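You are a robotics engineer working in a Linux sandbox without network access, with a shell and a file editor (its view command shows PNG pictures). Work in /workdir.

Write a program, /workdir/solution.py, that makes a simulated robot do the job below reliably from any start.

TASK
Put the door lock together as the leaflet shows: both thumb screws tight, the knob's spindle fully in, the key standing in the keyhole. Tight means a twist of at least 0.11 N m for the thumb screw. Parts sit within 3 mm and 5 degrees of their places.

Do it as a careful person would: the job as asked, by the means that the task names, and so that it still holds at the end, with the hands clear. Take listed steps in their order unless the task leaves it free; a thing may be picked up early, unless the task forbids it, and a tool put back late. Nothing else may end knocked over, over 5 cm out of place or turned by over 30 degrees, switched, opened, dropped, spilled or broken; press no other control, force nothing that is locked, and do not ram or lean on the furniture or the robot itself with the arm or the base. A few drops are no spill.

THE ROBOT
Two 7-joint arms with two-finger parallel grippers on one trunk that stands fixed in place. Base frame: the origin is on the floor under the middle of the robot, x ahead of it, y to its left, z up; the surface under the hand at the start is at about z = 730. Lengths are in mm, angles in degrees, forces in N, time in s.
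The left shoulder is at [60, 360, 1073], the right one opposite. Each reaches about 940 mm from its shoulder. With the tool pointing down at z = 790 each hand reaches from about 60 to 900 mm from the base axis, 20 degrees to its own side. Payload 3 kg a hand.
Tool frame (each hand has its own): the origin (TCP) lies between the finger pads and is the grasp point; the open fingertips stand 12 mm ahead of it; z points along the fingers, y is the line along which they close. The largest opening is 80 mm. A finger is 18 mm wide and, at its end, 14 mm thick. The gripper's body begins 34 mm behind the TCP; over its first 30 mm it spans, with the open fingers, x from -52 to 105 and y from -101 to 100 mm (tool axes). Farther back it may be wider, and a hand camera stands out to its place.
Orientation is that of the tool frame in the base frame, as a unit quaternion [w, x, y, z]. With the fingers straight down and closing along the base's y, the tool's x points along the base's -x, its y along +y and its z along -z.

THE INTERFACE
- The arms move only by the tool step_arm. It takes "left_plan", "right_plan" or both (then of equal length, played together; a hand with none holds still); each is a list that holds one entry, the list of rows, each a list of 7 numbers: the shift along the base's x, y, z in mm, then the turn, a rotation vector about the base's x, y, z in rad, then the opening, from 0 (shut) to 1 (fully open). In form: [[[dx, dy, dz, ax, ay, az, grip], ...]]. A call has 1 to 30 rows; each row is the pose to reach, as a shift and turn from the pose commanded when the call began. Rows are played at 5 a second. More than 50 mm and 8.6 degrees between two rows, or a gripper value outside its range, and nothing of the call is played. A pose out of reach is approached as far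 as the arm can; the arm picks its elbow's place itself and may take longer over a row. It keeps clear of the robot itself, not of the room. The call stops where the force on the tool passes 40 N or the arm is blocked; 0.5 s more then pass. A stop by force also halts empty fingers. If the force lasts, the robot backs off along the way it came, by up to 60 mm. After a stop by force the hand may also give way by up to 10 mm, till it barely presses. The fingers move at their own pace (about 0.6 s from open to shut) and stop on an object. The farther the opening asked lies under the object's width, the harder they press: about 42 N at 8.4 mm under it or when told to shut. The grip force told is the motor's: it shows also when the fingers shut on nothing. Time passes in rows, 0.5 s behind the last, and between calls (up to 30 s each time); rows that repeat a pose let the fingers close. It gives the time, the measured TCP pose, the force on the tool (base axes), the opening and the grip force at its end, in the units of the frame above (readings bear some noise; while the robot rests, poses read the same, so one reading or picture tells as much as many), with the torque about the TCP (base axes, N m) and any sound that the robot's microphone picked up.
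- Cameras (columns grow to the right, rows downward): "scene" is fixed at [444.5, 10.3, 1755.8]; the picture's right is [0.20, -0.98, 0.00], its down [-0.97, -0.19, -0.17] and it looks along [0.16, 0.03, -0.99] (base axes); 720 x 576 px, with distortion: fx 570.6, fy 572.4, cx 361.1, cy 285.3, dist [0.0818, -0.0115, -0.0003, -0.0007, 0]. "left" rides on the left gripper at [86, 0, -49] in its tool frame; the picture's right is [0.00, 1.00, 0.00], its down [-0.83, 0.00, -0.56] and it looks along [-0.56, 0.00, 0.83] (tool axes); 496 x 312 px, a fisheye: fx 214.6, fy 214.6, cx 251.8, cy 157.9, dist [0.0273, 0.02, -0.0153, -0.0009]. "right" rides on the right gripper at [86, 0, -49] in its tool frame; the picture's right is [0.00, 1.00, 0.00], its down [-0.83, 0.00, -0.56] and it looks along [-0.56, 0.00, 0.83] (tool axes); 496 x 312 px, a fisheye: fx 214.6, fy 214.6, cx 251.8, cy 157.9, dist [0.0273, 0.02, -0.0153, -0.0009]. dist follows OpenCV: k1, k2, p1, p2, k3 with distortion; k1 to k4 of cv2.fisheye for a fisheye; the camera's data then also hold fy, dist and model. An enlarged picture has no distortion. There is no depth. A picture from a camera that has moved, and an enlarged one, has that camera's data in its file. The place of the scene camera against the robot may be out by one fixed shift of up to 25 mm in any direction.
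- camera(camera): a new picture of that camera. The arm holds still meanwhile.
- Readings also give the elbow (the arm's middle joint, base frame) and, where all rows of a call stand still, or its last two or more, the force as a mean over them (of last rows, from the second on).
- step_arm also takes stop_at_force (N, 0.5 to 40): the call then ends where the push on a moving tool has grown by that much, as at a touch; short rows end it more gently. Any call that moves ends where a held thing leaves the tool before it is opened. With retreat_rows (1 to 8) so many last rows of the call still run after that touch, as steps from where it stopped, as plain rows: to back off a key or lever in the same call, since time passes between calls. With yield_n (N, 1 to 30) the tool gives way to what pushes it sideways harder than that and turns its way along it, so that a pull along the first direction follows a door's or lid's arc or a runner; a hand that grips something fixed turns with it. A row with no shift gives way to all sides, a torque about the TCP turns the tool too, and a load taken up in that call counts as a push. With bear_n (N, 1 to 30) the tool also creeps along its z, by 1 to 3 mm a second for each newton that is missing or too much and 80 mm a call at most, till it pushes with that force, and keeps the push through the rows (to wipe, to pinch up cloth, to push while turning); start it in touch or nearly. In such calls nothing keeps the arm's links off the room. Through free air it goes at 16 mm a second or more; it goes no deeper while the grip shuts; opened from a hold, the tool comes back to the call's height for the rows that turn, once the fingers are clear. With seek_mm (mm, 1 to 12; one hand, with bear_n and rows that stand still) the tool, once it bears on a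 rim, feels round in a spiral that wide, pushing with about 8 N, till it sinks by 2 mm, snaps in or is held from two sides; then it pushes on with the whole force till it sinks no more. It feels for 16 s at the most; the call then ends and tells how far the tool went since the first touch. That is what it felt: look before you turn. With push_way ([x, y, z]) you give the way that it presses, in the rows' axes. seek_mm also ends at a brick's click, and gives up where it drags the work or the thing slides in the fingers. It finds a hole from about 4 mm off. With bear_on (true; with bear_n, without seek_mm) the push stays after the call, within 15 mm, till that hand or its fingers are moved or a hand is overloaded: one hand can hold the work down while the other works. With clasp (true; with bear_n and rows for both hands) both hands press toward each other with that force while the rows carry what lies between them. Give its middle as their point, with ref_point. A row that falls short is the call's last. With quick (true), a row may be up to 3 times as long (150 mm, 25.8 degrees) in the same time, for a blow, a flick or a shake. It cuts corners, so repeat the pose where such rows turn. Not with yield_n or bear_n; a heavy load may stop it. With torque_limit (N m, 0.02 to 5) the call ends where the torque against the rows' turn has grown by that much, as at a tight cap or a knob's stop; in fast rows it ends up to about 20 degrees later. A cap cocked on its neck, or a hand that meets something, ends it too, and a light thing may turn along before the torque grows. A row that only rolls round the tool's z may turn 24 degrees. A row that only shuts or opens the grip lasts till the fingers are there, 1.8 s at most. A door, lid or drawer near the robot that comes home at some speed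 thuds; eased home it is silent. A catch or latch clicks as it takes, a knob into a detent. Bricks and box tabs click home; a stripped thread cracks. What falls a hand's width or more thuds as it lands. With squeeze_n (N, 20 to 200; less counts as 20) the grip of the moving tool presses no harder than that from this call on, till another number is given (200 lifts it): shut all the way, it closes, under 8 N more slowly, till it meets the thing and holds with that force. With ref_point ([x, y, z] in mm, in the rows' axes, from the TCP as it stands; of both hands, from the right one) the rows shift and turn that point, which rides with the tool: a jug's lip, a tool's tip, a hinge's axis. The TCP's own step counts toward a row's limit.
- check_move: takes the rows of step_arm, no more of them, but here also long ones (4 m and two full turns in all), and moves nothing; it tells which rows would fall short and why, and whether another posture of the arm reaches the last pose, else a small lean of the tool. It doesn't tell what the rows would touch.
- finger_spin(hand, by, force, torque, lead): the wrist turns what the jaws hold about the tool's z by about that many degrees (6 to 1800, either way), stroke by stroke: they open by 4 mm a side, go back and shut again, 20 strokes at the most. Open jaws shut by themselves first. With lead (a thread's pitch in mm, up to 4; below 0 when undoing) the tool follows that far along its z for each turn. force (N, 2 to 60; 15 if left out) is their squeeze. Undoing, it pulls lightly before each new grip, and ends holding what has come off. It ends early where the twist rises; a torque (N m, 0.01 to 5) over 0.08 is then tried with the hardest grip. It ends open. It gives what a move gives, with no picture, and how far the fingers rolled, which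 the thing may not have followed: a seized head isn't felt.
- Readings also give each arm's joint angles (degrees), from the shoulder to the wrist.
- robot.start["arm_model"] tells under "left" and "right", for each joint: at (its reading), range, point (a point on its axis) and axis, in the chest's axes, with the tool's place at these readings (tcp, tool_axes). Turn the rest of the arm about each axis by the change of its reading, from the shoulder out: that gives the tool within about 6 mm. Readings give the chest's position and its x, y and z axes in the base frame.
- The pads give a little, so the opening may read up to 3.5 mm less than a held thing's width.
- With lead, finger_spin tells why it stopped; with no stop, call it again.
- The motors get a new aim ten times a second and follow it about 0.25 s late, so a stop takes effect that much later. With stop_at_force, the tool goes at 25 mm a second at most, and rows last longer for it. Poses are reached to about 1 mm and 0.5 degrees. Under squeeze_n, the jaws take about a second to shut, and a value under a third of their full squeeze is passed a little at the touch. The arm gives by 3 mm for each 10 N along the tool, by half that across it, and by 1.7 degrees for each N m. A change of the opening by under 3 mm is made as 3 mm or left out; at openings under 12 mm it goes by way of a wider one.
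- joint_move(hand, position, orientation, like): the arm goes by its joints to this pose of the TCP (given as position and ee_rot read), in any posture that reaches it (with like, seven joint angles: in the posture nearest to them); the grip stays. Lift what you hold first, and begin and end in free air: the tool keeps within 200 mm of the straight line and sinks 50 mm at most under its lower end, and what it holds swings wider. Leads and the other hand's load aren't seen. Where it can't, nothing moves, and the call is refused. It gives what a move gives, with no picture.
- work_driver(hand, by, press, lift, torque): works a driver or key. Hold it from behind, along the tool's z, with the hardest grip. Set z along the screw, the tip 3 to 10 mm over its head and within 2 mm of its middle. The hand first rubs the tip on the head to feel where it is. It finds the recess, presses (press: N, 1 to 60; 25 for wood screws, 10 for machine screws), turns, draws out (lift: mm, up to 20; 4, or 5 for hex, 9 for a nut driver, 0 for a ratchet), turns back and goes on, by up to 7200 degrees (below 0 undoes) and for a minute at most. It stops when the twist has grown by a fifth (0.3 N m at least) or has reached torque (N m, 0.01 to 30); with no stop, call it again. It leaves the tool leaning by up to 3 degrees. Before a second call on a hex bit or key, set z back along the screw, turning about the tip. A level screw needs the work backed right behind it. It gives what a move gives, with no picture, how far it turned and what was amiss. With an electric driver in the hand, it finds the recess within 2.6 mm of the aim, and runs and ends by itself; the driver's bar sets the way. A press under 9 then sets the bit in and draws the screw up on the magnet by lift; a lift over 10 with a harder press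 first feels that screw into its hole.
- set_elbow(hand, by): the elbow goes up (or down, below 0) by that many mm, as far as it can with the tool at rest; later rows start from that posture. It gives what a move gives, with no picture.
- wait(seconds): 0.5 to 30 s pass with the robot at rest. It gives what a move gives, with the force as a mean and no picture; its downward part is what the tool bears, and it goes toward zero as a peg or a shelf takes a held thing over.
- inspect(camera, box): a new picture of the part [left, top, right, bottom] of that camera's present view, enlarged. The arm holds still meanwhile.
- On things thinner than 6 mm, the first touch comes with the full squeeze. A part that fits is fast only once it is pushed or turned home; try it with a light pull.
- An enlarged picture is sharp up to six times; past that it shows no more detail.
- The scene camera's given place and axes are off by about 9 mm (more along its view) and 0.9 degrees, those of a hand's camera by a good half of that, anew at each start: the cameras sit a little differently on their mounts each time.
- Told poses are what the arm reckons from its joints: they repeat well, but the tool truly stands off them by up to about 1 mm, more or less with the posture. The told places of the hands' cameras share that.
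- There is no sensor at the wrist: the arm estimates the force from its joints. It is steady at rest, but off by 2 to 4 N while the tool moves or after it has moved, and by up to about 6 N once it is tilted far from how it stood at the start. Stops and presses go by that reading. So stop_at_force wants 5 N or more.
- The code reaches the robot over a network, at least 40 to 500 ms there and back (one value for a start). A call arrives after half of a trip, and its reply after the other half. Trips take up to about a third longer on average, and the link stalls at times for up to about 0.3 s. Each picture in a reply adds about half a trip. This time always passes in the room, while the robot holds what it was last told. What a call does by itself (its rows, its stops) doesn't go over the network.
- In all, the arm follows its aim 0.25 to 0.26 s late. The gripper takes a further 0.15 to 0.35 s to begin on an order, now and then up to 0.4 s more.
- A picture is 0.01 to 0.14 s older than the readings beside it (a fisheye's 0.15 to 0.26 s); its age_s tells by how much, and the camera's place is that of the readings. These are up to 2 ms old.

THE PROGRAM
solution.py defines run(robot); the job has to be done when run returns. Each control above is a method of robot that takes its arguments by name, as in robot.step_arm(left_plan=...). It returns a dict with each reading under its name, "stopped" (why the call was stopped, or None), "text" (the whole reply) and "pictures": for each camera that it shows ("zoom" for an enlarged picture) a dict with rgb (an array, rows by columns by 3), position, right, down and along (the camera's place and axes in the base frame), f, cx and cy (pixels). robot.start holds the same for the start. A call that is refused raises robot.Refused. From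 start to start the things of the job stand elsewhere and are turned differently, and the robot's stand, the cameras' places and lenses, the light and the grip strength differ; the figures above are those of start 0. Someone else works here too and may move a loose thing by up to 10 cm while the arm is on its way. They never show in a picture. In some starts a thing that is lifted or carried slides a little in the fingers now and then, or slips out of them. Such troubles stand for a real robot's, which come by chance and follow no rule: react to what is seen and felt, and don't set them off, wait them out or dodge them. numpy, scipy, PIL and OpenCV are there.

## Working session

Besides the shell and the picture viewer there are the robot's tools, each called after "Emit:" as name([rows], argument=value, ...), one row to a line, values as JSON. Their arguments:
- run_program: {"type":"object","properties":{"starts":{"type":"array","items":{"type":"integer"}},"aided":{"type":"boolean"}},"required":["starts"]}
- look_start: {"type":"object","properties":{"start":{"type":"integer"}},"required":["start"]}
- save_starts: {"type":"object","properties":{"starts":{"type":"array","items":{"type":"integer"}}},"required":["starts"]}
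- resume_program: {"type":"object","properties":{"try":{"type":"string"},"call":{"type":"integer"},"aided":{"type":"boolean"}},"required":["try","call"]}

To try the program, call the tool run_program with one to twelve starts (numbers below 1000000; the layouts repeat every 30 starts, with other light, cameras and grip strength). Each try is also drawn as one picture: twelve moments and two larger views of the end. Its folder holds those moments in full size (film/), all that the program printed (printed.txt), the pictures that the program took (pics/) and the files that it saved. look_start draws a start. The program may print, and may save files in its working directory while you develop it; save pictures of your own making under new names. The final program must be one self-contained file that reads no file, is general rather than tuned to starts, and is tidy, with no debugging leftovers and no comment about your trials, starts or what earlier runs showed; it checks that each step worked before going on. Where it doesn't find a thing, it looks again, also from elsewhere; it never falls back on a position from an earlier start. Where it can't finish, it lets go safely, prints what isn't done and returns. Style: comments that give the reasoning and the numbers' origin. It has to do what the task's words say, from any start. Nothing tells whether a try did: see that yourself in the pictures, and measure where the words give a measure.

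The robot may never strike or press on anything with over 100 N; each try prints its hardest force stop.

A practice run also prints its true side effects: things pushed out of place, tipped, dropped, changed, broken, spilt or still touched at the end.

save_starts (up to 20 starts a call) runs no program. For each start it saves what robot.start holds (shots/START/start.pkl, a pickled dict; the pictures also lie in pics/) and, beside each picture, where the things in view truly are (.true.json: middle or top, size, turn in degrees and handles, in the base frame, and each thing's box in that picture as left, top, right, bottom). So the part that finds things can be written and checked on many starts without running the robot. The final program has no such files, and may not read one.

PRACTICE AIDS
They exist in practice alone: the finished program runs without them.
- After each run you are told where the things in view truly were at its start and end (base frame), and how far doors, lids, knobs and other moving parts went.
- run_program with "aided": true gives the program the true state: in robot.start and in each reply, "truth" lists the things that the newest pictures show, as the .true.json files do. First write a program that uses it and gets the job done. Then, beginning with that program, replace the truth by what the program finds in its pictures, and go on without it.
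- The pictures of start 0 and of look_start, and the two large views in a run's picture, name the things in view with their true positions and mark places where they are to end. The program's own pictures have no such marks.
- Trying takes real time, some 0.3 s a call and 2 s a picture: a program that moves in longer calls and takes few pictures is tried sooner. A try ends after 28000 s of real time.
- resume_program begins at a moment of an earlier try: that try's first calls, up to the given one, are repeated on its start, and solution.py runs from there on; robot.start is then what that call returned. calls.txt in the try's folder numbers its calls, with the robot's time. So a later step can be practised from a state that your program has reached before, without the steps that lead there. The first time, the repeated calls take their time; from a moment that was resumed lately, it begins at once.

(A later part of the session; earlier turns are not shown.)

```bash
cd /workdir; cat dev/p5_plan.py
```

```text
# ----------------------------------------------------------------------------
# Planning: where the hand has room, and how each part can be taken.
# ----------------------------------------------------------------------------


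class Grasp:
    """A tool pose in the part's frame, the width that it closes on, and how much it is disliked."""

    def __init__(self, T, width, cost=0.0):
        self.T, self.width, self.cost, self.leans = T, width, cost, tilt_of(T) < 175


# Leaning gains reach. Over a table, the plug limits it to about 42 degrees, the camera to 27 the other way.
LEANS = 0, 15, 30, 42, -15, -27


def pinches(spots, headings, leans=LEANS):
    """Grasps at spots (x, y, height of the fingertips, width, cost) for headings (degrees, cost)."""
    grasps = []
    for (x, y, tips, width, cost), (heading, extra), lean in itertools.product(spots, headings, leans):
        pad = hand_at((0, 0, 0), heading, lean) @ pose(z=-5)
        height = tips + TIP * math.cos(math.radians(lean)) + 9 * abs(math.sin(math.radians(lean)))
        grasps.append(Grasp(hand_at((x + pad[0, 3], y + pad[1, 3], height), heading, lean), width,
                            cost + extra + (lean != 0) * 3 + abs(lean) / 10))
    return grasps


class Kind:
    """A sort of thing. keys are the points that have to meet their places when it goes in,
    drops the heights over its seat at which it may be let go, turns the yaws that leave it the same.
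    axis is where the upright cylinder stands by which it is held: the pads' grooves pull that straight.
    spans are the stretches that can lie between the pads when it has fallen over: (from, to, width,
    the axis along which they close, or None for any way across). lies tells, for a thing that cannot
    stand on the table, which of its directions may point up there."""

    def __init__(self, name, shape, grasps=(), keys=((0, 0, 0),), drops=(0,), turns=(0,), axis=None, spans=(), lies=None):
        self.name, self.shape, self.keys, self.drops, self.turns = name, shape, np.array(keys, float), drops, turns
        self.axis, self.spans, self.lies = axis, spans, lies
        self.grasps = sorted(grasps, key=lambda grasp: grasp.cost)
        self.skin = shape.skin(4)

    def goes_in_by(self, grasp):
        if self.name == "knob":  # the camera has to see the spindle's end: past the dome, and not edge on
            eye = apply(grasp.T, MOUNT[:3, 3])
            return 0.4 * eye[2] < norm(eye[:2]) < 2.2 * eye[2]
        return not (grasp.leans and self.axis)


ALONG = (0, 0), (180, 1)  # closing across a long part, best with the camera over its tail
ACROSS = (90, 0), (-90, 0)
AROUND = [(heading, 0) for heading in range(0, 360, 15)]
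KINDS = {kind.name: kind for kind in [
    Kind("case", CASE, pinches([(x, y, 7, 2.8, abs(x) / 20) for x in (0, 20, -20) for y in (-53.6, 53.6)],
                               [(0, 0), (180, 0)]), keys=CASE.points[::40]),
    # In the case only the bolts' noses can be reached; their heads serve for setting them elsewhere.
    Kind("dead bolt", DEAD_BOLT, pinches([(58.5, 0, 2, 27.4, 0), (60, 0, 2, 27.4, 1), (27, 0, 4.5, 27.4, 2),
                                          (-15, 0, 1.2, 20, 9)], ALONG) + pinches([(41.1, 0, 4.5, 37.8, 6)], ACROSS),
         keys=[(-46, 0, 0), (46, 0, 0)],
         spans=[((23, 0, 7.4), (59, 0, 7.4), 27.4, 1), ((24, 0, 7.4), (58, 0, 7.4), 14.8, 2)]),
    Kind("lever", LEVER, pinches([(47, 0, -1.2, 21.8, 0), (52, 0, -1.2, 21.8, 1), (47, 0, 0.9, 21.8, 6)], ALONG),
         keys=[(0, 0, 0), (46, 0, 0)], drops=(0.5, 2.5), spans=[((37, 0, 1.4), (59, 0, 1.4), 21.8, 1)]),
    Kind("latch bolt", LATCH_BOLT, pinches([(34.5, 0, 1.5, 22, 0), (36, 0, 1.5, 22, 2), (4, 0, 2, 22, 2),
                                            (-40, 7.1, 1.5, 7.6, 5)], ALONG), keys=[(-67, 7, 0), (22, 0, 0)],
         spans=[((1, 0, 6), (30, 0, 6), 22, 1), ((1, 0, 7.2), (24, 0, 7.2), 14.4, 2),
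                ((-70, 7.1, 4.3), (-5, 7.1, 4.3), 7.6, 1), ((-70, 7.1, 4.3), (-5, 7.1, 4.3), 8.6, 2)]),
    Kind("follower", FOLLOWER, pinches([(0, 0, 5, 17.8, 0), (0, 0, 9.8, 17.8, 1), (0, 0, 12.3, 17.8, 2)], AROUND),
         keys=[(0, -3, 0), (0, 3, 0)], drops=(0, 1.5), axis=(0, 0), spans=[((0, 0, 0.5), (0, 0, 16.2), 17.8, None)]),
    # The coil has 16 facets, and twists till two face the pads. That shows best if a leg points at the camera
    # or away from it. On its pin, only its top turn stands over the levers.
    Kind("spring", SPRING, pinches([(0, 0, 5, 12.3, 0), (0, 0, 9.5, 12.3, 1), (0, 0, 12.2, 12.3, 4)],
                                   [(heading, abs(wrap(heading - 10, 180)) / 30) for heading in np.arange(0, 360, 22.5)]),
         keys=[(-4, 0, 0), (4, 0, 0)], drops=(0.5, 3, 4.5), axis=(0, 0), spans=[((0, 0, 1), (0, 0, 13), 12.3, None)]),
    # The rose is 39 mm from the cover's middle; closing along that line (at 67 degrees) bears the weight best.
    Kind("cover", COVER, pinches([(*HUB, 6.3, 25.2, 0)], [(67 + turn + off, off ** 2 / 100 + extra) for turn, extra in ((180, 0), (0, 1))
                                                          for off in range(-40, 41, 10)]),
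         keys=[(*at, 0) for at in (*BOSSES, PIVOT, SPRING_PIN)], axis=HUB),
    Kind("thumb screw", SCREW, pinches([(0, 0, 11, 16.1, 0)], AROUND, [0]), drops=(0, 1.5, 3), turns=range(0, 360, 30),
         axis=(0, 0), spans=[((0, 0, 11), (0, 0, 18.5), 16.1, None)], lies=np.c_[circle(0.87), np.full(20, 0.5)]),
    Kind("knob", KNOB, [Grasp(hand_at((0, 0, 57), heading, lean) @ pose(z=-3.3), 46.2, (lean != 0) * 3 + abs(lean) / 10)
                        for heading, _ in AROUND for lean in (0, 15, 30, 42, -15, -25, -32, -40)],
         keys=[(-2, 0, 0), (2, 0, 0)], turns=range(0, 360, 90), spans=[((0, 0, 53), (0, 0, 60), 46.2, None)]),
    Kind("key", KEY, pinches([(0, 0, 52.5, 4, 0)], ACROSS), keys=[(0, 0, 0), (0, -8, 5)], drops=(0, 2, 4, 8),
         spans=[((0, 0, 22), (0, 0, 34), 6, None)], lies=[(1, 0, 0), (-1, 0, 0)]),
    Kind("lever holder", LEVER_HOLDER), Kind("cover holder", COVER_HOLDER), Kind("screw holder", SCREW_HOLDER),
    Kind("leaflet", LEAFLET), Kind("workplace", WORKPLACE), Kind("something", SOMETHING)]}
LOOSE = "dead bolt", "latch bolt", "follower", "spring", "cover", "knob"  # parts that may be set aside
ROUND, ALL_TURNS = ("follower", "spring"), range(0, 360, 60)  # parts whose yaw only their arm or legs tell


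def offers_bow(grasp):
    """Whether a hand that has the key by its shank leaves room for the other at the bow:
    it has to come from a flat side, and not from above, with its camera toward the tip."""
    return grasp.T[2, 3] < 38 and grasp.T[2, 0] < -0.8 and grasp.T[2, 2] > -0.15 and abs(grasp.T[0, 2]) > 0.8


class Thing:
    def __init__(self, name, T):
        self.name, self.kind, self.shape, self.T = name, KINDS[name], KINDS[name].shape, T
        self.seat = None  # its pose in the case's frame, once it is in
        self.cell = 0.5 if self.shape.radius < 100 else 2.0
        self.mapped, self.first, self.maps = None, None, {}

    @property
    def middle(self):
        return apply(self.T, self.shape.middle)

    @property
    def points(self):
        return apply(self.T, self.kind.skin)

    def depth(self, points, margin):
        """How far the points would have to rise to pass over this thing grown sideways by margin."""
        if self.mapped is not self.T and (self.mapped is None or gap(self.mapped, self.T, self.kind.skin) > 0.2):
            self.first, heights, _ = self.shape.relief(self.T, self.cell, border=22)
            self.mapped, self.maps = self.T, {0: heights}
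        if margin not in self.maps:
            disc = cv2.getStructuringElement(cv2.MORPH_ELLIPSE, (2 * math.ceil(margin / self.cell) + 1,) * 2)
            self.maps[margin] = cv2.dilate(self.maps[0], disc)
        heights = self.maps[margin]
        i, j = (np.rint(points[:, :2] / self.cell).astype(int) - self.first).T
        over = (i >= 0) & (j >= 0) & (i < heights.shape[1]) & (j < heights.shape[0])
        return (heights[j[over], i[over]] - points[over, 2]).max(initial=-1e3)


class Move:
    """One arm takes a thing by a grasp, opened to opening, and lets go of it at goal (drop mm above it)."""

    def __init__(self, cost, arm, grasp, opening, goal=None, drop=0):
        self.cost, self.arm, self.grasp, self.opening, self.goal, self.drop = cost, arm, grasp, opening, goal, drop


class Bench:
    """The table and what is known to be on it."""

    def __init__(self, arms, table):
        self.arms, self.table, self.things = arms, table, []
        self.outline = None  # of the table top
        self.reserved = None  # room in which nothing is to be set down
        self.unrest, self.dice = 0, np.random.default_rng(1)

    def whim(self):
        """A random cost, so that a way which has failed twice is not chosen again and again."""
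        return self.unrest * self.dice.random()

    def all(self, name):
        return [thing for thing in self.things if thing.name == name]

    def near(self, points, within, skip=()):
        low, high = points[:, :2].min(0), points[:, :2].max(0)
        return [thing for thing in self.things if thing not in skip and
                norm(thing.middle[:2] - np.clip(thing.middle[:2], low, high)) < thing.shape.radius + within]

    def depth(self, points, margin, skip=()):
        """How far the points would have to rise to clear the table and, by margin, all things but skip."""
        return max([self.table - points[:, 2].min()] +
                   [thing.depth(points, margin) for thing in self.near(points, margin, skip)])

    def inset(self, points):
        """How far the points lie inside the table's edge."""
        hull = cv2.convexHull(np.float32(points[:, :2]))[:, 0]
        return min(cv2.pointPolygonTest(self.outline, (float(x), float(y)), True) for x, y in hull)

    def room(self, T, width, skip, gaps):
        """(cost, opening) for a hand that comes straight down to T around skip, or None if there is no room.
        gaps are the spaces beside each pad to try; tight ones go with small margins and cost more."""
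        if tilt_of(T) < 94:
            return None
        body = apply(T, HAND_POINTS)
        for cost, side, margin in zip((0, 1.5, 4), gaps, (4, 2, 1)):
            if (self.depth(apply(T, finger_points(width + 2 * side)), margin, skip) < -0.75
                    and self.depth(body, 2 + 3 * margin, skip) < -1 - margin):
                return cost, width + 2 * side
        return None

    @staticmethod
    def strain(arm, T):
        """The cost of working near the end of the reach (infinite beyond it)."""
        spare = min(arm.spare(T), arm.spare(raised(T, 40)))
        return max(0.0, 15 - spare) / 2 if spare > 1 else math.inf

    def usable(self, thing):
        """The grasps whose fingers meet the thing, as it lies, at the meant faces only."""
        return [grasp for grasp in thing.kind.grasps if tilt_of(thing.T @ grasp.T) >= 130 and thing.depth(
            apply(thing.T @ grasp.T, np.r_[finger_points(grasp.width + 2.6), HAND_POINTS]), 0) < 0]

    def improvised(self, thing):
        """Grasps for a thing that lies anyhow: from above around one of its spans, as deep as the fingers get."""
        grasps, axes = [], thing.T[:3, :3]
        level = np.cross(axes[:, 2], [1e-6, 0, 1])
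        around = circle(1, n=16) @ [level, np.cross(axes[:, 2], level)] / norm(level)
        for rank, (a, b, width, across) in enumerate(thing.kind.spans):
            span, length = apply(thing.T, np.linspace(a, b, 20)), norm(np.subtract(b, a))
            # With the closing line over 27 degrees off level, the palm's end would be under the fingertips.
            lines = [line for line in (around if across is None else (axes[:, across], -axes[:, across])) if abs(line[2]) < 0.46]
            fingers = np.r_[finger_points(width + 2.6), finger_points(width + 4)]
            for (x, y, z), lean, shift in itertools.product(lines, LEANS, np.linspace(-1, 1, 7) * (length / 2 + 5)):
                T = (pose(*span.mean(0), math.degrees(math.atan2(-x, y)), 0, math.degrees(math.asin(z)))
                     @ pose(shift, pitch=180 + lean) @ pose(z=-3))
                tips, body = apply(T, fingers), apply(T, HAND_POINTS)
                T = raised(T, max(0, thing.depth(np.r_[tips, body], 0) + 0.3,
                                  self.depth(tips, 1, [thing]) + 0.8, self.depth(body, 5, [thing]) + 2.1))
                # The pads reach from -6 to 12 mm, and have to pass a round thing's axis by 2 mm.
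                aside, off, ahead = apply(inv(T), span).T
                held = length * np.mean((np.abs(aside) < 9) & (np.abs(off) < 2) & (ahead > -6) & (ahead < (10 if across is None else 12.5)))
                if held > 3.5:
                    cost = 4 + 2 * rank + abs(lean) / 20 + 8 * max(0, 1 - held / min(length, 12))
                    grasps.append(Grasp(inv(thing.T) @ T, width, cost))
        return grasps

    def snatches(self, thing):
        """The last resort: any level pinch whose pads meet the thing opposite each other, well within the cone of friction."""
        grasps, points = [], apply(thing.T, thing.shape.skin(1))
        for heading, lean in itertools.product(range(0, 360, 15), (0, 25, -25)):
            frame = hand_at(thing.middle, yaw_of(thing.T) + heading, lean)
            local = apply(inv(frame), points)
            for aside, deep in itertools.product(np.arange(local[:, 0].min() - 5, local[:, 0].max() + 6, 4), (2, 3.5, 5, 8, 12)):
                slab = local[np.abs(local[:, 0] - aside) < 9]
                tips = slab[:, 2].min() + deep
                slab = slab[slab[:, 2] < tips]
                low, high = slab[:, 1].min(), slab[:, 1].max()
                # Where the pads touch, leaving out their outermost millimetre, from which a thing would slip.
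                slab = slab[(np.abs(slab[:, 0] - aside) < 8) & (slab[:, 2] < tips - 1)]
                one, other = (slab[np.abs(slab[:, 1] - side) < 0.3][:, ::2] for side in (low, high))
                if 2 < high - low < 70 and len(one) and len(other):
                    skew = cdist(one, other).min() / (high - low)
                    T = frame @ pose(aside, (low + high) / 2, tips - TIP)
                    if skew < 0.4 and thing.depth(apply(T, np.r_[finger_points(high - low + 2.6), HAND_POINTS]), 0) < 0:
                        grasps.append(Grasp(inv(thing.T) @ T, high - low, 12 + 10 * skew + abs(aside) / 5 - deep / 3))
        return grasps

    def takes(self, thing):
        """Ways to take a thing where it lies, the best first."""
        moves = []
        for grasps in (self.usable, self.improvised, self.snatches):
            for grasp in grasps(thing):
                strains = [math.inf if arm.load else self.strain(arm, thing.T @ grasp.T) for arm in self.arms]
                room = min(strains) < math.inf and self.room(thing.T @ grasp.T, grasp.width, [thing], (4.5, 3, 2))
                if room:
                    moves += [Move(grasp.cost + room[0] + strain + self.whim(), arm, grasp, room[1])
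                              for arm, strain in zip(self.arms, strains) if strain < math.inf]
            if moves and (tilt_of(thing.T) < 8 or grasps != self.usable):
                break
        return sorted(moves, key=lambda move: move.cost)

    def release(self, arm, thing, grasp, goal, drops, gone=()):
        """(cost, drop) of letting go of thing at goal, or None."""
        options = []
        for drop in drops:
            T = raised(goal, drop) @ grasp.T
            strain = self.strain(arm, T)
            room = strain < math.inf and self.room(T, grasp.width, [thing, *gone], (1.5, 1.2, 1))
            if room:
                options.append((strain + room[0] + 0.6 * drop, drop))
        return min(options, default=None)

    def cheapest(self, thing, takes, goals, drops, gone=()):
        """The best Move that ends at one of the goals, or None."""
        best = None
        for take in takes:
            for goal in goals:
                if best and take.cost >= best.cost:
                    return best
                release = self.release(take.arm, thing, take.grasp, goal, drops, gone)
                if release and (not best or take.cost + release[0] < best.cost):
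                    best = Move(take.cost + release[0], take.arm, take.grasp, take.opening, goal, release[1])
        return best

    def free_places(self, thing, rest, around):
        """Poses of thing, lying as rest says, with 12 mm of bare table about it; those near around first."""
        lying = pose(*-apply(rest, thing.shape.middle)[:2]) @ rest
        low, high = self.outline.reshape(-1, 2).min(0), self.outline.reshape(-1, 2).max(0)
        spots = np.mgrid[low[0]:high[0]:30, low[1]:high[1]:30].reshape(2, -1).T
        for x, y in spots[np.argsort(np.linalg.norm(spots - around[:2], axis=1))]:
            centre = np.array([[x, y, self.table + 1]])
            if self.inset(centre) > 25 and self.depth(centre, 20, [thing]) < 0 and min(
                    norm((centre[0] - arm.shoulder)[:2]) for arm in self.arms) < 830:
                for yaw in range(0, 360, 45):
                    T = pose(x, y, self.table, yaw) @ lying
                    points = apply(raised(T, 1), thing.kind.skin)
                    shadow = points * [1, 1, 0] + [0, 0, self.table + 1]
                    if (self.inset(points) > 15 and self.depth(shadow, 12, [thing]) < 0
                            and not self.covers(thing, T) and not (self.reserved and self.reserved.depth(shadow, 0) > 0)):
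                        yield T

    def covers(self, thing, T, others=None):
        """Whether the outline of thing at T goes around the middle of another."""
        hull = cv2.convexHull(np.float32(apply(T, thing.kind.skin)[:, :2]))
        return any(cv2.pointPolygonTest(hull, tuple(map(float, other.middle[:2])), False) > 0
                   for other in others or self.things if other is not thing)

    def detour(self, thing, takes, around, onward=lambda T: 0, rest=np.eye(4)):
        """The best Move to a free place on the table. onward(T) tells the cost of going on from there."""
        best, found = None, 0
        for T in itertools.islice(self.free_places(thing, rest, around), 400):
            later = onward(T) + norm(T[:2, 3] - around[:2]) / 100 + self.whim()
            if later < (best.cost if best else math.inf):
                move = self.cheapest(thing, takes[:16], [T], (0.5, 2.5))
                if move and (not best or move.cost + later < best.cost):
                    best, move.cost = move, move.cost + later
            found += best is not None
            if found > 40:
                break
        return best

    def clearing(self, thing):
        """A spot near by that has free table all around it and lies well within an arm's reach."""
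        spots = np.mgrid[500:900:20, -500:500:20].reshape(2, -1).T
        free = cdist(spots, np.vstack([other.points[::3, :2] for other in self.things if other is not thing])).min(1)
        free = np.minimum(free, [1.5 * self.inset(spot[None]) for spot in spots])
        far = cdist(spots, [arm.shoulder[:2] for arm in self.arms]).min(1)
        cost = np.maximum(130 - free, 0) + np.maximum(far - 620, 0) / 2 + np.linalg.norm(spots - thing.middle[:2], axis=1) / 15
        return spots[cost.argmin()]

    def righting(self, thing, takes, ups=None):
        """The Move that turns a thing as far toward its proper lie (one of ups pointing up) as the hand's room
        over the table allows. Let go there, it tips the rest of the way, or into a lie that is nearer to it."""
        ups = next(np.array(given) for given in (ups, thing.kind.lies, [(0, 0, 1)]) if given is not None)
        lean, roll = np.radians(np.mgrid[-60:85:3, -60:61:4].reshape(2, -1))
        skyward = np.c_[np.sin(lean) * np.cos(roll), np.sin(roll), -np.cos(lean) * np.cos(roll)]  # in the tool frame
        body, options = (HAND_POINTS @ skyward.T).min(0), []
        for take in takes:
            lowest = (apply(inv(take.grasp.T), thing.shape.points) @ skyward.T).min(0)
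            fingers = (finger_points(take.grasp.width + 3)[::2] @ skyward.T).min(0)
            own = skyward @ take.grasp.T[:3, :3].T
            miss = np.degrees(np.arccos(np.clip((own @ ups.T).max(1), -1, 1))) + 4 * skyward[:, 2]
            miss[(fingers < lowest) | (body < lowest + 3) | (skyward[:, 2] > -0.1)] = np.inf
            options.append((miss.min() + take.cost, take, own[miss.argmin()]))
        around = self.clearing(thing)
        moves = (self.detour(thing, [take], around, rest=thing.shape.resting(up))
                 for _, take, up in sorted(options, key=lambda option: option[0])[:6])
        return next((move for move in moves if move), None)

    def route(self, thing, seats):
        """(move, whether it ends at one of the seats): the way there, or else to a place for a better hold."""
        kind, takes = thing.kind, self.takes(thing)
        if kind.lies is not None:
            direct = self.cheapest(thing, takes, seats, kind.drops)
            offer = next((take for take in takes if thing.name == "key" and offers_bow(take.grasp)), None)
            return direct or offer or self.righting(thing, takes), bool(direct)
        grasps = [grasp for grasp in kind.grasps if kind.goes_in_by(grasp)]
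        direct = self.cheapest(thing, [take for take in takes if kind.goes_in_by(take.grasp)], seats, kind.drops)
        if direct and direct.cost < 9:
            return direct, True
        endings = []
        for grasp, arm in itertools.product(grasps, self.arms):
            ending = len(endings) < 24 and self.cheapest(thing, [Move(grasp.cost, arm, grasp, 0)], seats, thing.kind.drops)
            endings += [ending] if ending else []
        endings.sort(key=lambda ending: ending.cost)

        def onward(T):
            least = math.inf
            for ending in endings:
                cost = ending.cost + self.strain(ending.arm, T @ ending.grasp.T)
                room = cost < least and self.room(T @ ending.grasp.T, ending.grasp.width, [thing], (4.5, 3, 2))
                least = min(least, cost + room[0]) if room else least
            return least

        if not endings or not takes:
            return direct, True
        detour = tilt_of(thing.T) < 80 and self.detour(thing, takes, (thing.middle + seats[0][:3, 3]) / 2, onward)
        if direct and not (detour and detour.cost - takes[0].cost + 5 < direct.cost):
            return direct, True
        return detour or self.righting(thing, takes), False

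    def workplace(self, case):
        """(pose, loose things in the way) for the case: in both arms' reach, with room for the hand about it."""
        floor = cloud(12, (-80, 104, -59, 66, 1), (-80, 104, -59, 66, 1.1))  # the case, and fingers at the noses
        grips = np.array([(*at, 30) for at in (*BOSSES, HUB, KEYHOLE, (87, -13), (87, 34))])
        others = [thing for thing in self.things if thing is not case and thing.seat is None]
        # The palm passes 48 mm over the table and reaches 116 mm from the TCP.
        tall = [(thing, thing.points[thing.points[:, 2] > self.table + 48][::3, :2]) for thing in others]
        places = [case.T] + [pose(x, y, self.table, yaw) for x in range(540, 740, 12)
                             for y in range(-180, 181, 15) for yaw in range(0, 360, 30)]
        ranked = []
        for T in places:
            spare = min(798 - np.linalg.norm(apply(T, grips)[:, :2] - arm.shoulder[:2], axis=1).max() for arm in self.arms)
            if spare > 0:
                ranked.append((max(0, 30 - spare) / 3 + (T is not case.T) * (4 + norm(T[:2, 3] - case.T[:2, 3]) / 100), T))
        best, takes = (math.inf, None, []), self.takes(case)[:10]
        for cost, T in sorted(ranked, key=lambda entry: entry[0]):
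            if cost >= best[0]:
                break
            cost += max(0, 20 - self.inset(apply(T, floor[:, :] * [0.95, 0.9, 1]))) ** 2 / 20
            apart = {thing: cdist(apply(T, grips)[:, :2], top).min(1) for thing, top in tall if len(top)}
            cramped = {thing: max(0, 135 - d.min()) / 4 if d[:2].min() > 112 else math.inf for thing, d in apart.items()}
            cost += sum(value for thing, value in cramped.items() if thing.name != "knob")
            if cost < best[0]:
                blocking = [thing for thing in self.near(apply(T, floor), 10, [case])
                            if thing in others and thing.depth(apply(T, floor), 8) > 0]
                blocking += [thing for thing, value in cramped.items() if thing.name == "knob" and value > 3]
                cost += sum(8 if thing.name in LOOSE else math.inf for thing in set(blocking))
                if cost < best[0] and (T is case.T or self.cheapest(case, takes, [T], [0], blocking)):
                    best = cost, T, list(dict.fromkeys(blocking))
        return best[1:]
```

```bash
cd /workdir; cat dev/p6_find.py
```

```text
# ----------------------------------------------------------------------------
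# Getting about, and finding things on the table.
# ----------------------------------------------------------------------------

SURE = 0.42  # a fit with less support than this is not trusted
LEVEL = (2, 2, 0.7, 0.3, 0.3, 2)  # how far off a level thing may be where a chart puts it
ASKEW = (3, 3, 5, 6, 6, 2.5)  # and one that may lean on another
# The knob on its side rests on its dome and on the spindle's end.
KNOB_LYING = pose(z=23.1, pitch=70.5) @ pose(z=-57)
# How each thing usually lies: (pose over the table, how far off that may be).
USUAL = {"lever": [(pose(z=20), LEVEL)], "thumb screw": [(pose(z=27), LEVEL)], "key": [(pose(z=6), LEVEL)],
         "cover": [(pose(z=12), ASKEW), (pose(), LEVEL)], "knob": [(pose(), LEVEL), (KNOB_LYING, ASKEW)]}
# The holders' places for their parts.
SLOTS = {"screw holder": [("thumb screw", pose(-75, 0, 27)), ("thumb screw", pose(-30, 0, 27)), ("key", pose(15, 0, 6))],
         "lever holder": [("lever", pose(x, -30.3, 20, 90)) for x in (-55, 0, 55)]}
AREA = 480, 1000, -680, 680  # the part of the room that the hands reach


def tumbled(kind):
    """The ways in which a fallen thing comes to rest: low, on a face of its hull that lies under its middle."""
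    hull, middle, downs = ConvexHull(kind.shape.points), kind.skin.mean(0), [np.array([0, 0, -1])]
    depths = -(hull.equations @ np.r_[middle, 1])
    for k in np.argsort(depths):
        down = hull.equations[k, :3]
        if depths[k] < 2.5 * depths.min() and (hull.equations @ np.r_[middle + depths[k] * down, 1]).max() < 0.3:
            if len(kind.turns) > 1:
                down = np.array([math.hypot(*down[:2]), 0, down[2]])
            if max(down @ other for other in downs) < 0.88:
                downs.append(down)
                yield kind.shape.resting(-down)


def fill(chart, points, margin, value):
    """Allows or forbids the chart's cells within margin of the points' hull."""
    mask = np.zeros(chart.allowed.shape, np.uint8)
    hull = cv2.convexHull(np.int32(np.rint((points[:, :2] - chart.origin) / chart.CELL)))
    cv2.fillConvexPoly(mask, hull, 1)
    if margin:
        cv2.polylines(mask, [hull], True, int(margin > 0), 2 * round(abs(margin) / chart.CELL))
    chart.allowed[mask > 0] = value


def patches(chart, look, thinnest):
    """The outlines of the chart's patches of one look, without those under so many cells wide; the largest first."""
    mask = np.uint8(cv2.blur(np.float32(look), (5, 5)) > 70)
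    mask = cv2.morphologyEx(cv2.morphologyEx(mask, cv2.MORPH_OPEN, np.ones((thinnest,) * 2)), cv2.MORPH_CLOSE, np.ones((3, 3)))
    lines = cv2.findContours(mask, cv2.RETR_EXTERNAL, cv2.CHAIN_APPROX_SIMPLE)[0]
    return sorted((np.float32(line * chart.CELL + chart.origin) for line in lines), key=cv2.contourArea, reverse=True)


def table_outline(chart):
    """The hull of the large patches of wood."""
    wood = patches(chart, chart.level(2)[-2], 9)
    return cv2.convexHull(np.vstack([line for line in wood if cv2.contourArea(line) > 0.3 * cv2.contourArea(wood[0])]))


def find_leaflet(chart, outline):
    """The leaflet stands at the back and faces the robot: its foot is the near side of the paper
    that reaches the far end of the table's outline. If there is none, it stands beyond that."""
    chart.allowed[:] = False
    fill(chart, np.r_[outline[:, 0], outline[:, 0] + (40, 0)], 0, True)
    far = outline[..., 0].max()
    paper = [line for line in patches(chart, chart.level(2)[-1] * chart.allowed, 2) if line[..., 0].max() > far - 30]
    if not paper or cv2.contourArea(paper[0]) < 300:
        return pose(far, 0, chart.table)
    hull = cv2.approxPolyDP(cv2.convexHull(paper[0]), 3, True)[:, 0]
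    corner, other = sorted(max(zip(hull, np.roll(hull, -1, 0)), key=lambda side: side[0][1] - side[1][1]), key=lambda end: end[0])
    run = (other - corner) / norm(other - corner)
    return pose(*(corner + 210 * run), chart.table, wrap(math.degrees(math.atan2(run[1], run[0])) - 90, 180))


def mounting_from(arm, pads, cases, table):
    """The camera's mounting, and the case's pose, that explain these (view, fit) pairs best.
    The fingers, whose place in the tool is known, fix its shift; the case, which has to
    stay where it is when seen from all sides, fixes its turn."""
    old, case = arm.mounting, cases[0][1].T if cases else np.eye(4)
    # No fit is taken for better than the arm's own reckoning: 0.15 mm between postures.
    sights = [(view, fit, frame, np.linalg.cholesky(np.linalg.inv(
        np.linalg.inv(fit.information + 1e-3 * np.eye(6)) + np.diag(np.repeat(floor, 3) ** 2))).T)
        for group, frame, floor in ((pads, MOUNT, (0.05, 0.03)), (cases, pose(*apply(case, CASE.middle)), (0.15, 0.05)))
        for view, fit in group]

    def lying(x):
        return pose(*case[:2, 3], table) @ nudge(x[6:]) @ pose(yaw=yaw_of(case))

    def misfit(x):
        rows = [x / [4, 4, 7, 0.35, 0.35, 0.35, 50, 50, 2, 0.15, 0.15, 20]]
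        for view, fit, frame, root in sights:
            seen = view.told @ old @ inv(view.told @ nudge(x[:6])) @ (np.eye(4) if frame is MOUNT else lying(x))
            rows.append(root @ twist(inv(frame) @ seen @ inv(fit.T) @ frame))
        return np.concatenate(rows)

    x = least_squares(misfit, np.r_[twist(old), np.zeros(6)], loss="soft_l1").x
    return nudge(x[:6]), lying(x)


class Motion:
    """Moves one hand at a time over what stands on the table."""

    def __init__(self, robot):
        self.robot = robot
        self.arms = [Arm(robot, "left"), Arm(robot, "right")]
        self.bench = Bench(self.arms, 730.0)

    def park(self, arm):
        """Out of the other arm's way and out of its pictures."""
        goal = hand_at((470, arm.side * 480, 1060), -arm.side * 60)
        if gap(arm.T, goal, FINGER_POINTS) > 10:
            self.travel(arm, goal)
            if arm.winding() > 60:
                arm.unwind()

    def use(self, arm):
        """Gives this arm the table to itself, in a posture that leaves its joints room."""
        for other in self.arms:
            if not other.load and (other is not arm or arm.winding() > 150):
                self.park(other)

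    def travel(self, arm, goal, opening=None):
        """Up, across and down to goal, 18 mm over what is known: that also clears any flat-lying part
        that has been moved. A load follows the ground at that height, so that it would not fall far."""
        points, way = arm.outline(), [arm.T, *arm.between(arm.T, goal, 15)]
        heights = np.array([T[2, 3] + self.bench.depth(apply(T, points), 20, [arm.load]) + 18 for T in way])
        arm.opening = opening or arm.opening
        if not arm.load:
            start, end = (arm.within_reach(raised(T, max(0, heights.max() - T[2, 3]))) for T in (arm.T, goal))
            return arm.reach(start, end, goal)
        heights[[0, -1]] = np.maximum(heights[[0, -1]], (arm.T[2, 3], goal[2, 3]))
        steps = np.arange(len(way))
        heights = (heights - 10 * np.abs(steps[:, None] - steps)).max(1)
        way = [arm.within_reach(raised(T, height - T[2, 3])) for T, height in zip(way, heights)]
        arm.follow(arm.line(way[0], step=30) + way[1:-1:2] + [way[-1], *arm.between(way[-1], goal, 30), goal])


class Sight(Motion):
    """Finds out where things are."""

    def __init__(self, robot):
        super().__init__(robot)
        self.case = None

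    def occluders(self, points, skip):
        """What may hide these points of skip: the things about them, and fingers that hold it."""
        return ([(other.shape, other.T) for other in self.bench.near(points, 90, [skip])] +
                [(FINGER_SHADE, arm.T @ T) for arm in self.arms if skip and arm.load is skip for T in finger_poses(arm.width)])

    def locate(self, thing, views, spread, tries=2):
        """Measures a thing anew; tells whether the views showed it."""
        others = self.occluders(thing.points, thing)
        fit = measure(thing.shape, thing.T, views, spread, others, tries=tries)
        if thing.name in ROUND:
            fit = best_yaw(thing.shape, fit, views, others)
        if fit.support > SURE:
            self.settle(thing, fit.T)
        return fit.support > SURE

    def lock(self):
        """What shows of the lock: the case, till the cover is on."""
        return next((cover for cover in self.bench.all("cover") if cover.seat is not None), self.case)

    def settle(self, thing, T):
        """Notes a thing's pose. What has been put together moves as one."""
        thing.T = T
        if thing is self.lock():
            self.case.T = T if thing is self.case else T @ inv(thing.seat)
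            for part in self.bench.things:
                if part.seat is not None:
                    part.T = self.case.T @ part.seat

    def stands(self, arm, point, headings, distance, oblique):
        """For each heading (from the way that the arm points) a free pose whose camera has the point before it."""
        azimuth = arm.roll(pose(*point) @ DOWN)[1]
        # (lean, where in the picture, how far): from straight above, then more and more from the side.
        ways = [(23, -0.2, 1), (34, 0, 1), (0, -0.2, 1), (0, 0.1, 1.15), (-18, 0.1, 1.3), (-25, 0.1, 1.7)]
        for heading in headings:
            for lean, row, far in ways[2:3] * oblique + ways:
                T = hand_at((0, 0, 0), azimuth + heading, lean)
                T = pose(*(point - apply(T @ MOUNT, far * distance * np.array([0, row, 1])))) @ T
                # 100 mm over the table is above the key, the tallest part.
                if (arm.spare(T) > 5 and T[2, 3] > self.bench.table + 100
                        and self.bench.depth(apply(T, arm.outline()), 25) < -15):
                    yield T
                    break

    def nearer_arm(self, point):
        return min(self.arms, key=lambda arm: norm(point - arm.shoulder))

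    def close_views(self, points, count=1, distance=200, arm=None, widest=0.7, oblique=False):
        """Pictures of these points from count sides."""
        middle = (points.min(0) + points.max(0)) / 2
        arm, views = arm or self.nearer_arm(middle), []
        self.use(arm)
        headings = -arm.side * np.array([0, 180, 90, -90, 135, 45])
        for T in itertools.islice(self.stands(arm, middle, headings, distance, oblique), count):
            self.travel(arm, T, OPEN)
            views += arm.look(points, widest)
        return views

    def survey(self, arm, x=650):
        """The arm's half of the table from two stands 400 mm above it, the camera looking straight down."""
        self.use(arm)
        views, T = [], hand_at((0, 0, 0), 180, 34.2)
        for y in (420, 140):
            self.travel(arm, pose(*(np.array([x, arm.side * y, self.bench.table + 400]) - apply(T, MOUNT[:3, 3]))) @ T, OPEN)
            views += [arm.window(np.array(middle), 0.33) for middle in itertools.product((-0.3, 0.3), (-0.5, 0.1))]
        arm.wood = np.median(np.vstack([colour(view.tone[::8, ::8]).reshape(-1, 3) for view in views]), 0)
        return views

    def see_fingers(self, arm):
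        """A first calibration of the camera on the hand's own fingers; gives the views and their fits."""
        self.travel(arm, hand_at((600, arm.side * 430, 1000), 0))
        shots = []
        for width in (20, 50, 80):
            arm.open_to(width)
            view = arm.own_view(arm.look(apply(arm.T, np.r_[finger_points(width + 8), [(15, 0, -36)]]), 2)[0])
            view.blockers = []
            solids = [placed(T, solid) for T in finger_poses(arm.width) for solid in FINGER]
            shots.append((view, Shape(grey=[*solids, PALM_SOLID])))
        for spread in ((3.5, 3.5, 7, 0.3, 0.3, 0.3), (1, 1, 1.5, 0.3, 0.3, 0.3)):
            pads = [(view, measure(shape, np.eye(4), [view], spread, frame=MOUNT)) for view, shape in shots]
            arm.mounting = mounting_from(arm, pads, [], 0)[0]
        return shots

    def calibrate(self, arm, shots):
        """Completes the camera's calibration on the case, seen from three sides."""
        views = self.close_views(self.case.points, 3, 215, arm)
        for spread in ((3, 3, 2, 0.5, 0.5, 1.5), (0.8, 0.8, 0.8, 0.4, 0.4, 0.5)):
            pads = [(view, measure(shape, np.eye(4), [view], (1, 1, 1.5, 0.3, 0.3, 0.3), frame=MOUNT)) for view, shape in shots]
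            cases = [(view, measure(CASE, self.case.T, [view], spread, tries=3)) for view in views]
            cases = [(view, fit) for view, fit in cases if fit.support > SURE]
            if not cases:
                return False
            arm.mounting, self.case.T = mounting_from(arm, pads, cases, self.bench.table)
        return len(cases) > 1

    def open_chart(self, views, area=AREA, skip=None):
        """A chart in which the table's free parts are allowed."""
        chart = Chart(views, self.bench.table, area)
        self.mask(chart, skip)
        return chart

    def mask(self, chart, skip=None, only=None):
        chart.allowed[:] = False
        fill(chart, self.bench.outline[:, 0], 4, True)
        for thing in self.bench.things:
            if thing is not skip and (only is None or thing.name in only):
                fill(chart, thing.points, 0, False)

    def sightings(self, chart, name, rests, count, thing=None):
        """(score, pose, spread) of the likeliest places of a thing, the best first. The score adds
        the match in the chart to the share of its edges that the pictures themselves show."""
        shape, found = KINDS[name].shape, []
        for rest, spread in rests:
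            rolls = tilt_of(rest) < 5 and name in ("thumb screw", "knob")
            for match, T in chart.candidates(shape, rest, count, 3 if spread is ASKEW else 1, (0, 1 if rolls else 360)):
                others = self.occluders(apply(T, shape.points), thing)
                fit = measure(shape, T, chart.views, spread, others)
                if spread is ASKEW:
                    fit = measure(shape, fit.T, chart.views, np.multiply(spread, 0.4), others)
                found.append((match + fit.support, fit.T, spread))
        return sorted(found, key=lambda entry: -entry[0])

    def confirm(self, name, sightings, thing=None, sides=1):
        """The pose of that sighting which a close look bears out best, or None."""
        shape, best = KINDS[name].shape, Fit(None, SURE + 0.12, None, 0)
        for _, T, spread in [entry for entry in sightings if entry[0] > 0.65][:4]:
            if best.support < 0.68:
                points = apply(T, shape.points)
                views = self.close_views(np.r_[points - 12, points + 12], sides)
                others = self.occluders(points, thing)
                fit = measure(shape, T, views, np.multiply(spread, 0.7), others, tries=3)
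                if spread is ASKEW:
                    fit = measure(shape, fit.T, views, np.multiply(spread, 0.3), others)
                if name in ROUND:
                    fit = best_yaw(shape, fit, views, others, ALL_TURNS)
                best = max(best, fit, key=lambda entry: entry.support)
        return best.T

    def add(self, name, T):
        self.bench.things.append(Thing(name, T))
        return self.bench.things[-1]

    def find_holder(self, chart, name):
        """Wood on wood shows poorly, so a holder is told by the parts that it carries."""
        part, slots = SLOTS[name][0][0], [T for kind, T in SLOTS[name] if kind != "key"]
        shape, holder = KINDS[part].shape, KINDS[name].shape
        if part == "lever":
            guesses = [T @ inv(slot) for _, T, _ in self.sightings(chart, part, USUAL[part], 4)[:2] for slot in slots]
        else:
            guesses = [T @ pose(yaw=turn) for _, T, _ in self.sightings(chart, name, [(pose(), LEVEL)], 3) for turn in (0, 180)]
        scored = []
        for T in guesses:
            fit = measure(holder, T, chart.views, (2, 2, 0.3, 0.1, 0.1, 1), [(shape, T @ slot) for slot in slots])
            fits = [measure(shape, fit.T @ slot, chart.views, LEVEL, [(holder, fit.T)]) for slot in slots]
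            scored.append((fit.support + 2 * np.mean([f.support for f in fits]), fit.T, [f.T for f in fits]))
        _, T, poses = max(scored, key=lambda entry: entry[0])
        self.add(name, T)
        for (kind, slot), found in itertools.zip_longest(SLOTS[name], poses):
            self.add(kind, T @ slot if found is None else found)

    def find_cover_holder(self, chart):
        """It may lie mostly under the cover. What the cover hides then speaks neither for nor against a place."""
        cover = self.bench.all("cover")[0]
        chart.allowed[:] = False
        fill(chart, cover.points, 8, True)
        hidden = chart.allowed.copy()
        self.mask(chart)
        for maps in (chart.level(height) for height in range(2, 20, 4)):
            maps[:, hidden] = maps[:, chart.allowed].mean(1)[:, None]
        self.mask(chart, cover)
        # Only the holder can keep all of the cover off the table.
        if cover.points[:, 2].min() > self.bench.table + 12:
            chart.allowed[:] = False
            fill(chart, cover.middle[None], 60, True)
        fits = [measure(COVER_HOLDER, T, chart.views, LEVEL, self.occluders(apply(T, COVER_HOLDER.points), None))
                for _, T in chart.candidates(COVER_HOLDER, pose(), 12)]
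        self.add("cover holder", max(fits, key=lambda fit: (fit.support - 0.2) * math.sqrt(fit.count)).T)

    def find_case(self, views):
        chart = Chart(views, self.bench.table, AREA)
        self.bench.things, self.bench.outline = [], table_outline(chart)
        self.add("leaflet", find_leaflet(chart, self.bench.outline))
        # Till the cameras are calibrated, their pictures do not agree; so each is searched alone.
        found = [entry for arm in self.arms for entry in self.sightings(
            self.open_chart([view for view in views if view.arm is arm]), "case", [(pose(), LEVEL)], 2)]
        return [T for _, T, _ in sorted(found, key=lambda entry: -entry[0])]

    def find_parts(self, views):
        """All things but the case, the large and plain ones first, so that they are not taken for small ones."""
        chart = self.open_chart(views)
        self.add("cover", self.sightings(chart, "cover", USUAL["cover"], 3)[0][1])
        for name in SLOTS:
            self.mask(chart)
            self.find_holder(chart, name)
        for name in ("knob", "dead bolt", "latch bolt", "follower", "spring"):
            # A bolt may lie half under the cover.
            self.mask(chart, self.bench.all("cover")[0] if "bolt" in name else None)
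            T = self.confirm(name, self.sightings(chart, name, USUAL.get(name, [(pose(), LEVEL)]), 5))
            if T is not None:
                self.add(name, T)
        self.find_cover_holder(chart)

    def overview(self, point):
        """A chart's worth of pictures of the 170 mm around point, from two sides."""
        ring = np.c_[circle(170, *point[:2]), np.full(20, self.bench.table)]
        area = np.c_[np.mgrid[-3:4, -3:4].reshape(2, -1).T * 55 + point[:2], np.full(49, self.bench.table)]
        views = self.close_views(np.r_[ring, area], 2, 330, widest=0.36)
        return views, (point[0] - 180, point[0] + 180, point[1] - 180, point[1] + 180)

    def is_twin(self, name, T, thing):
        """Whether what shows at T is another part of the same kind: two cannot lie nearer than about their thickness."""
        shape = KINDS[name].shape
        return any(norm(apply(T, shape.middle) - other.middle) < 0.7 * np.ptp(shape.points, axis=0).min()
                   for other in self.bench.all(name) if other is not thing)

    def spots(self, chart, name, thing):
        """Poses at the few different places where the chart shows the thing best, in any lie and at any
        height up to the screw holder's. Places on the other parts, and far from the last one, come later."""
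        kind, found, chosen = KINDS[name], [], []
        self.mask(chart, only=["leaflet"])
        rests = [pose(), *(tumbled(kind) if kind.spans else [])]
        known = [other for other in self.bench.things if other not in (thing, self.case)
                 and (other.name == name or (other.kind.grasps and other.seat is None))]
        for rest, height in itertools.product(rests, (0, 9, 22, 36)):
            for match, T in chart.candidates(kind.shape, raised(rest, height), 4, 2):
                middle = apply(T, kind.shape.middle)
                taken = any(other.depth(middle[None] * [1, 1, 0], 5) > 0 for other in known)
                found.append((match - 0.25 * taken - (norm(middle - thing.middle) / 1500 if thing else 0), middle, T))
        for _, middle, T in sorted(found, key=lambda entry: -entry[0]):
            if len(chosen) < 3 and all(norm((middle - other)[:2]) > 25 for other in chosen):
                chosen.append(middle)
                yield T

    def examine(self, name, T, thing):
        """The best fit of a thing that lies about at T, in whatever way, from three sides."""
        shape, bench = KINDS[name].shape, self.bench
        middle, extent = apply(T, shape.middle), shape.radius + 22
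        around = np.array([(*(middle[:2] + offset), bench.table + z) for offset in circle(extent, n=8) for z in (0, 35)])
        views = self.close_views(around, 3, max(200, 2.2 * extent), oblique=True)
        others = self.occluders(around, thing)

        def merit(fit):
            points = apply(fit.T, KINDS[name].skin)
            if points[:, 2].min() < bench.table - 3 or self.is_twin(name, fit.T, thing):
                return -1
            # A pose that is mostly hidden has so few edges left that they may fit by chance.
            if fit.count < 0.35 * sum(len(view.samples(shape, fit.T)[0]) for view in views):
                return -1
            return fit.evidence * (1 if bench.depth(points, 3, [thing]) > -3 else 0.8)  # things do not hover

        if not views:
            return Fit(T, 0, None, 0)
        fits = [measure(shape, start, views, (2, 2, 2, 6, 6, 6), others)
                for start in [T, *(any_poses(shape, views, middle, bench.table, others, 24) if name != "case" else [])]]
        for keep, spread in ((10, (1.5, 1.5, 1.5, 5, 5, 5)), (5, (1, 1, 1, 3, 3, 3))):
            fits = [max(fit, measure(shape, fit.T, views, spread, others), key=merit) for fit in sorted(fits, key=merit)[-keep:]]
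        if name in ROUND:
            fits += [best_yaw(shape, fit, views, others, ALL_TURNS) for fit in fits]
        best = max(fits, key=merit)
        if merit(best) <= 0:
            return Fit(T, 0, None, 0)
        # Views from far-apart postures disagree by up to a millimetre, so each is judged after a small shift of its own.
        alone = [measure(shape, best.T, [view], (0.4, 0.4, 0.4, 0.2, 0.2, 0.2), others) for view in views]
        return Fit(best.T, sum(fit.support * fit.count for fit in alone) / (sum(fit.count for fit in alone) + 1), None, best.count)

    def search(self, name, thing=None):
        """Looks for a thing that was not found, or has been moved or dropped: at and near its last
        place, then all over the table from other stands than at first. Gives its pose, or None."""
        def guesses(near):
            rests = near and self.bench.depth(thing.points, 1, [thing]) > -3
            if rests:
                yield thing.T
            views, area = self.overview(thing.middle) if near else (
                [view for arm in self.arms for view in self.survey(arm, 700)], AREA)
            yield from self.spots(Chart(views, self.bench.table, area), name, thing)
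            if near and not rests:
                yield thing.T

        best = Fit(None, SURE + 0.08, None, 0)
        for near in (True, False) if thing else (False,):
            for T in guesses(near):
                fit = self.examine(name, T, thing)
                best = fit if fit.support > SURE + 0.08 and fit.evidence > best.evidence else best
                if best.support > 0.6:
                    break
            if best.T is not None:
                return best.T
        return None

    def find_again(self, thing):
        T = self.confirm(thing.name, [(1, thing.T, LEVEL)], thing, 2) if thing is self.lock() else None
        T = self.search(thing.name, thing) if T is None else T
        if T is None:
            raise Stuck(f"the {thing.name} cannot be found")
        # An upright key stands in a keyhole, which hides the bit; and the bow is the same from both sides.
        if thing.name == "key" and tilt_of(T) < 15 and abs(wrap(yaw_of(T) - yaw_of(thing.T))) > 90:
            T = T @ pose(yaw=180)
        self.settle(thing, T)
```

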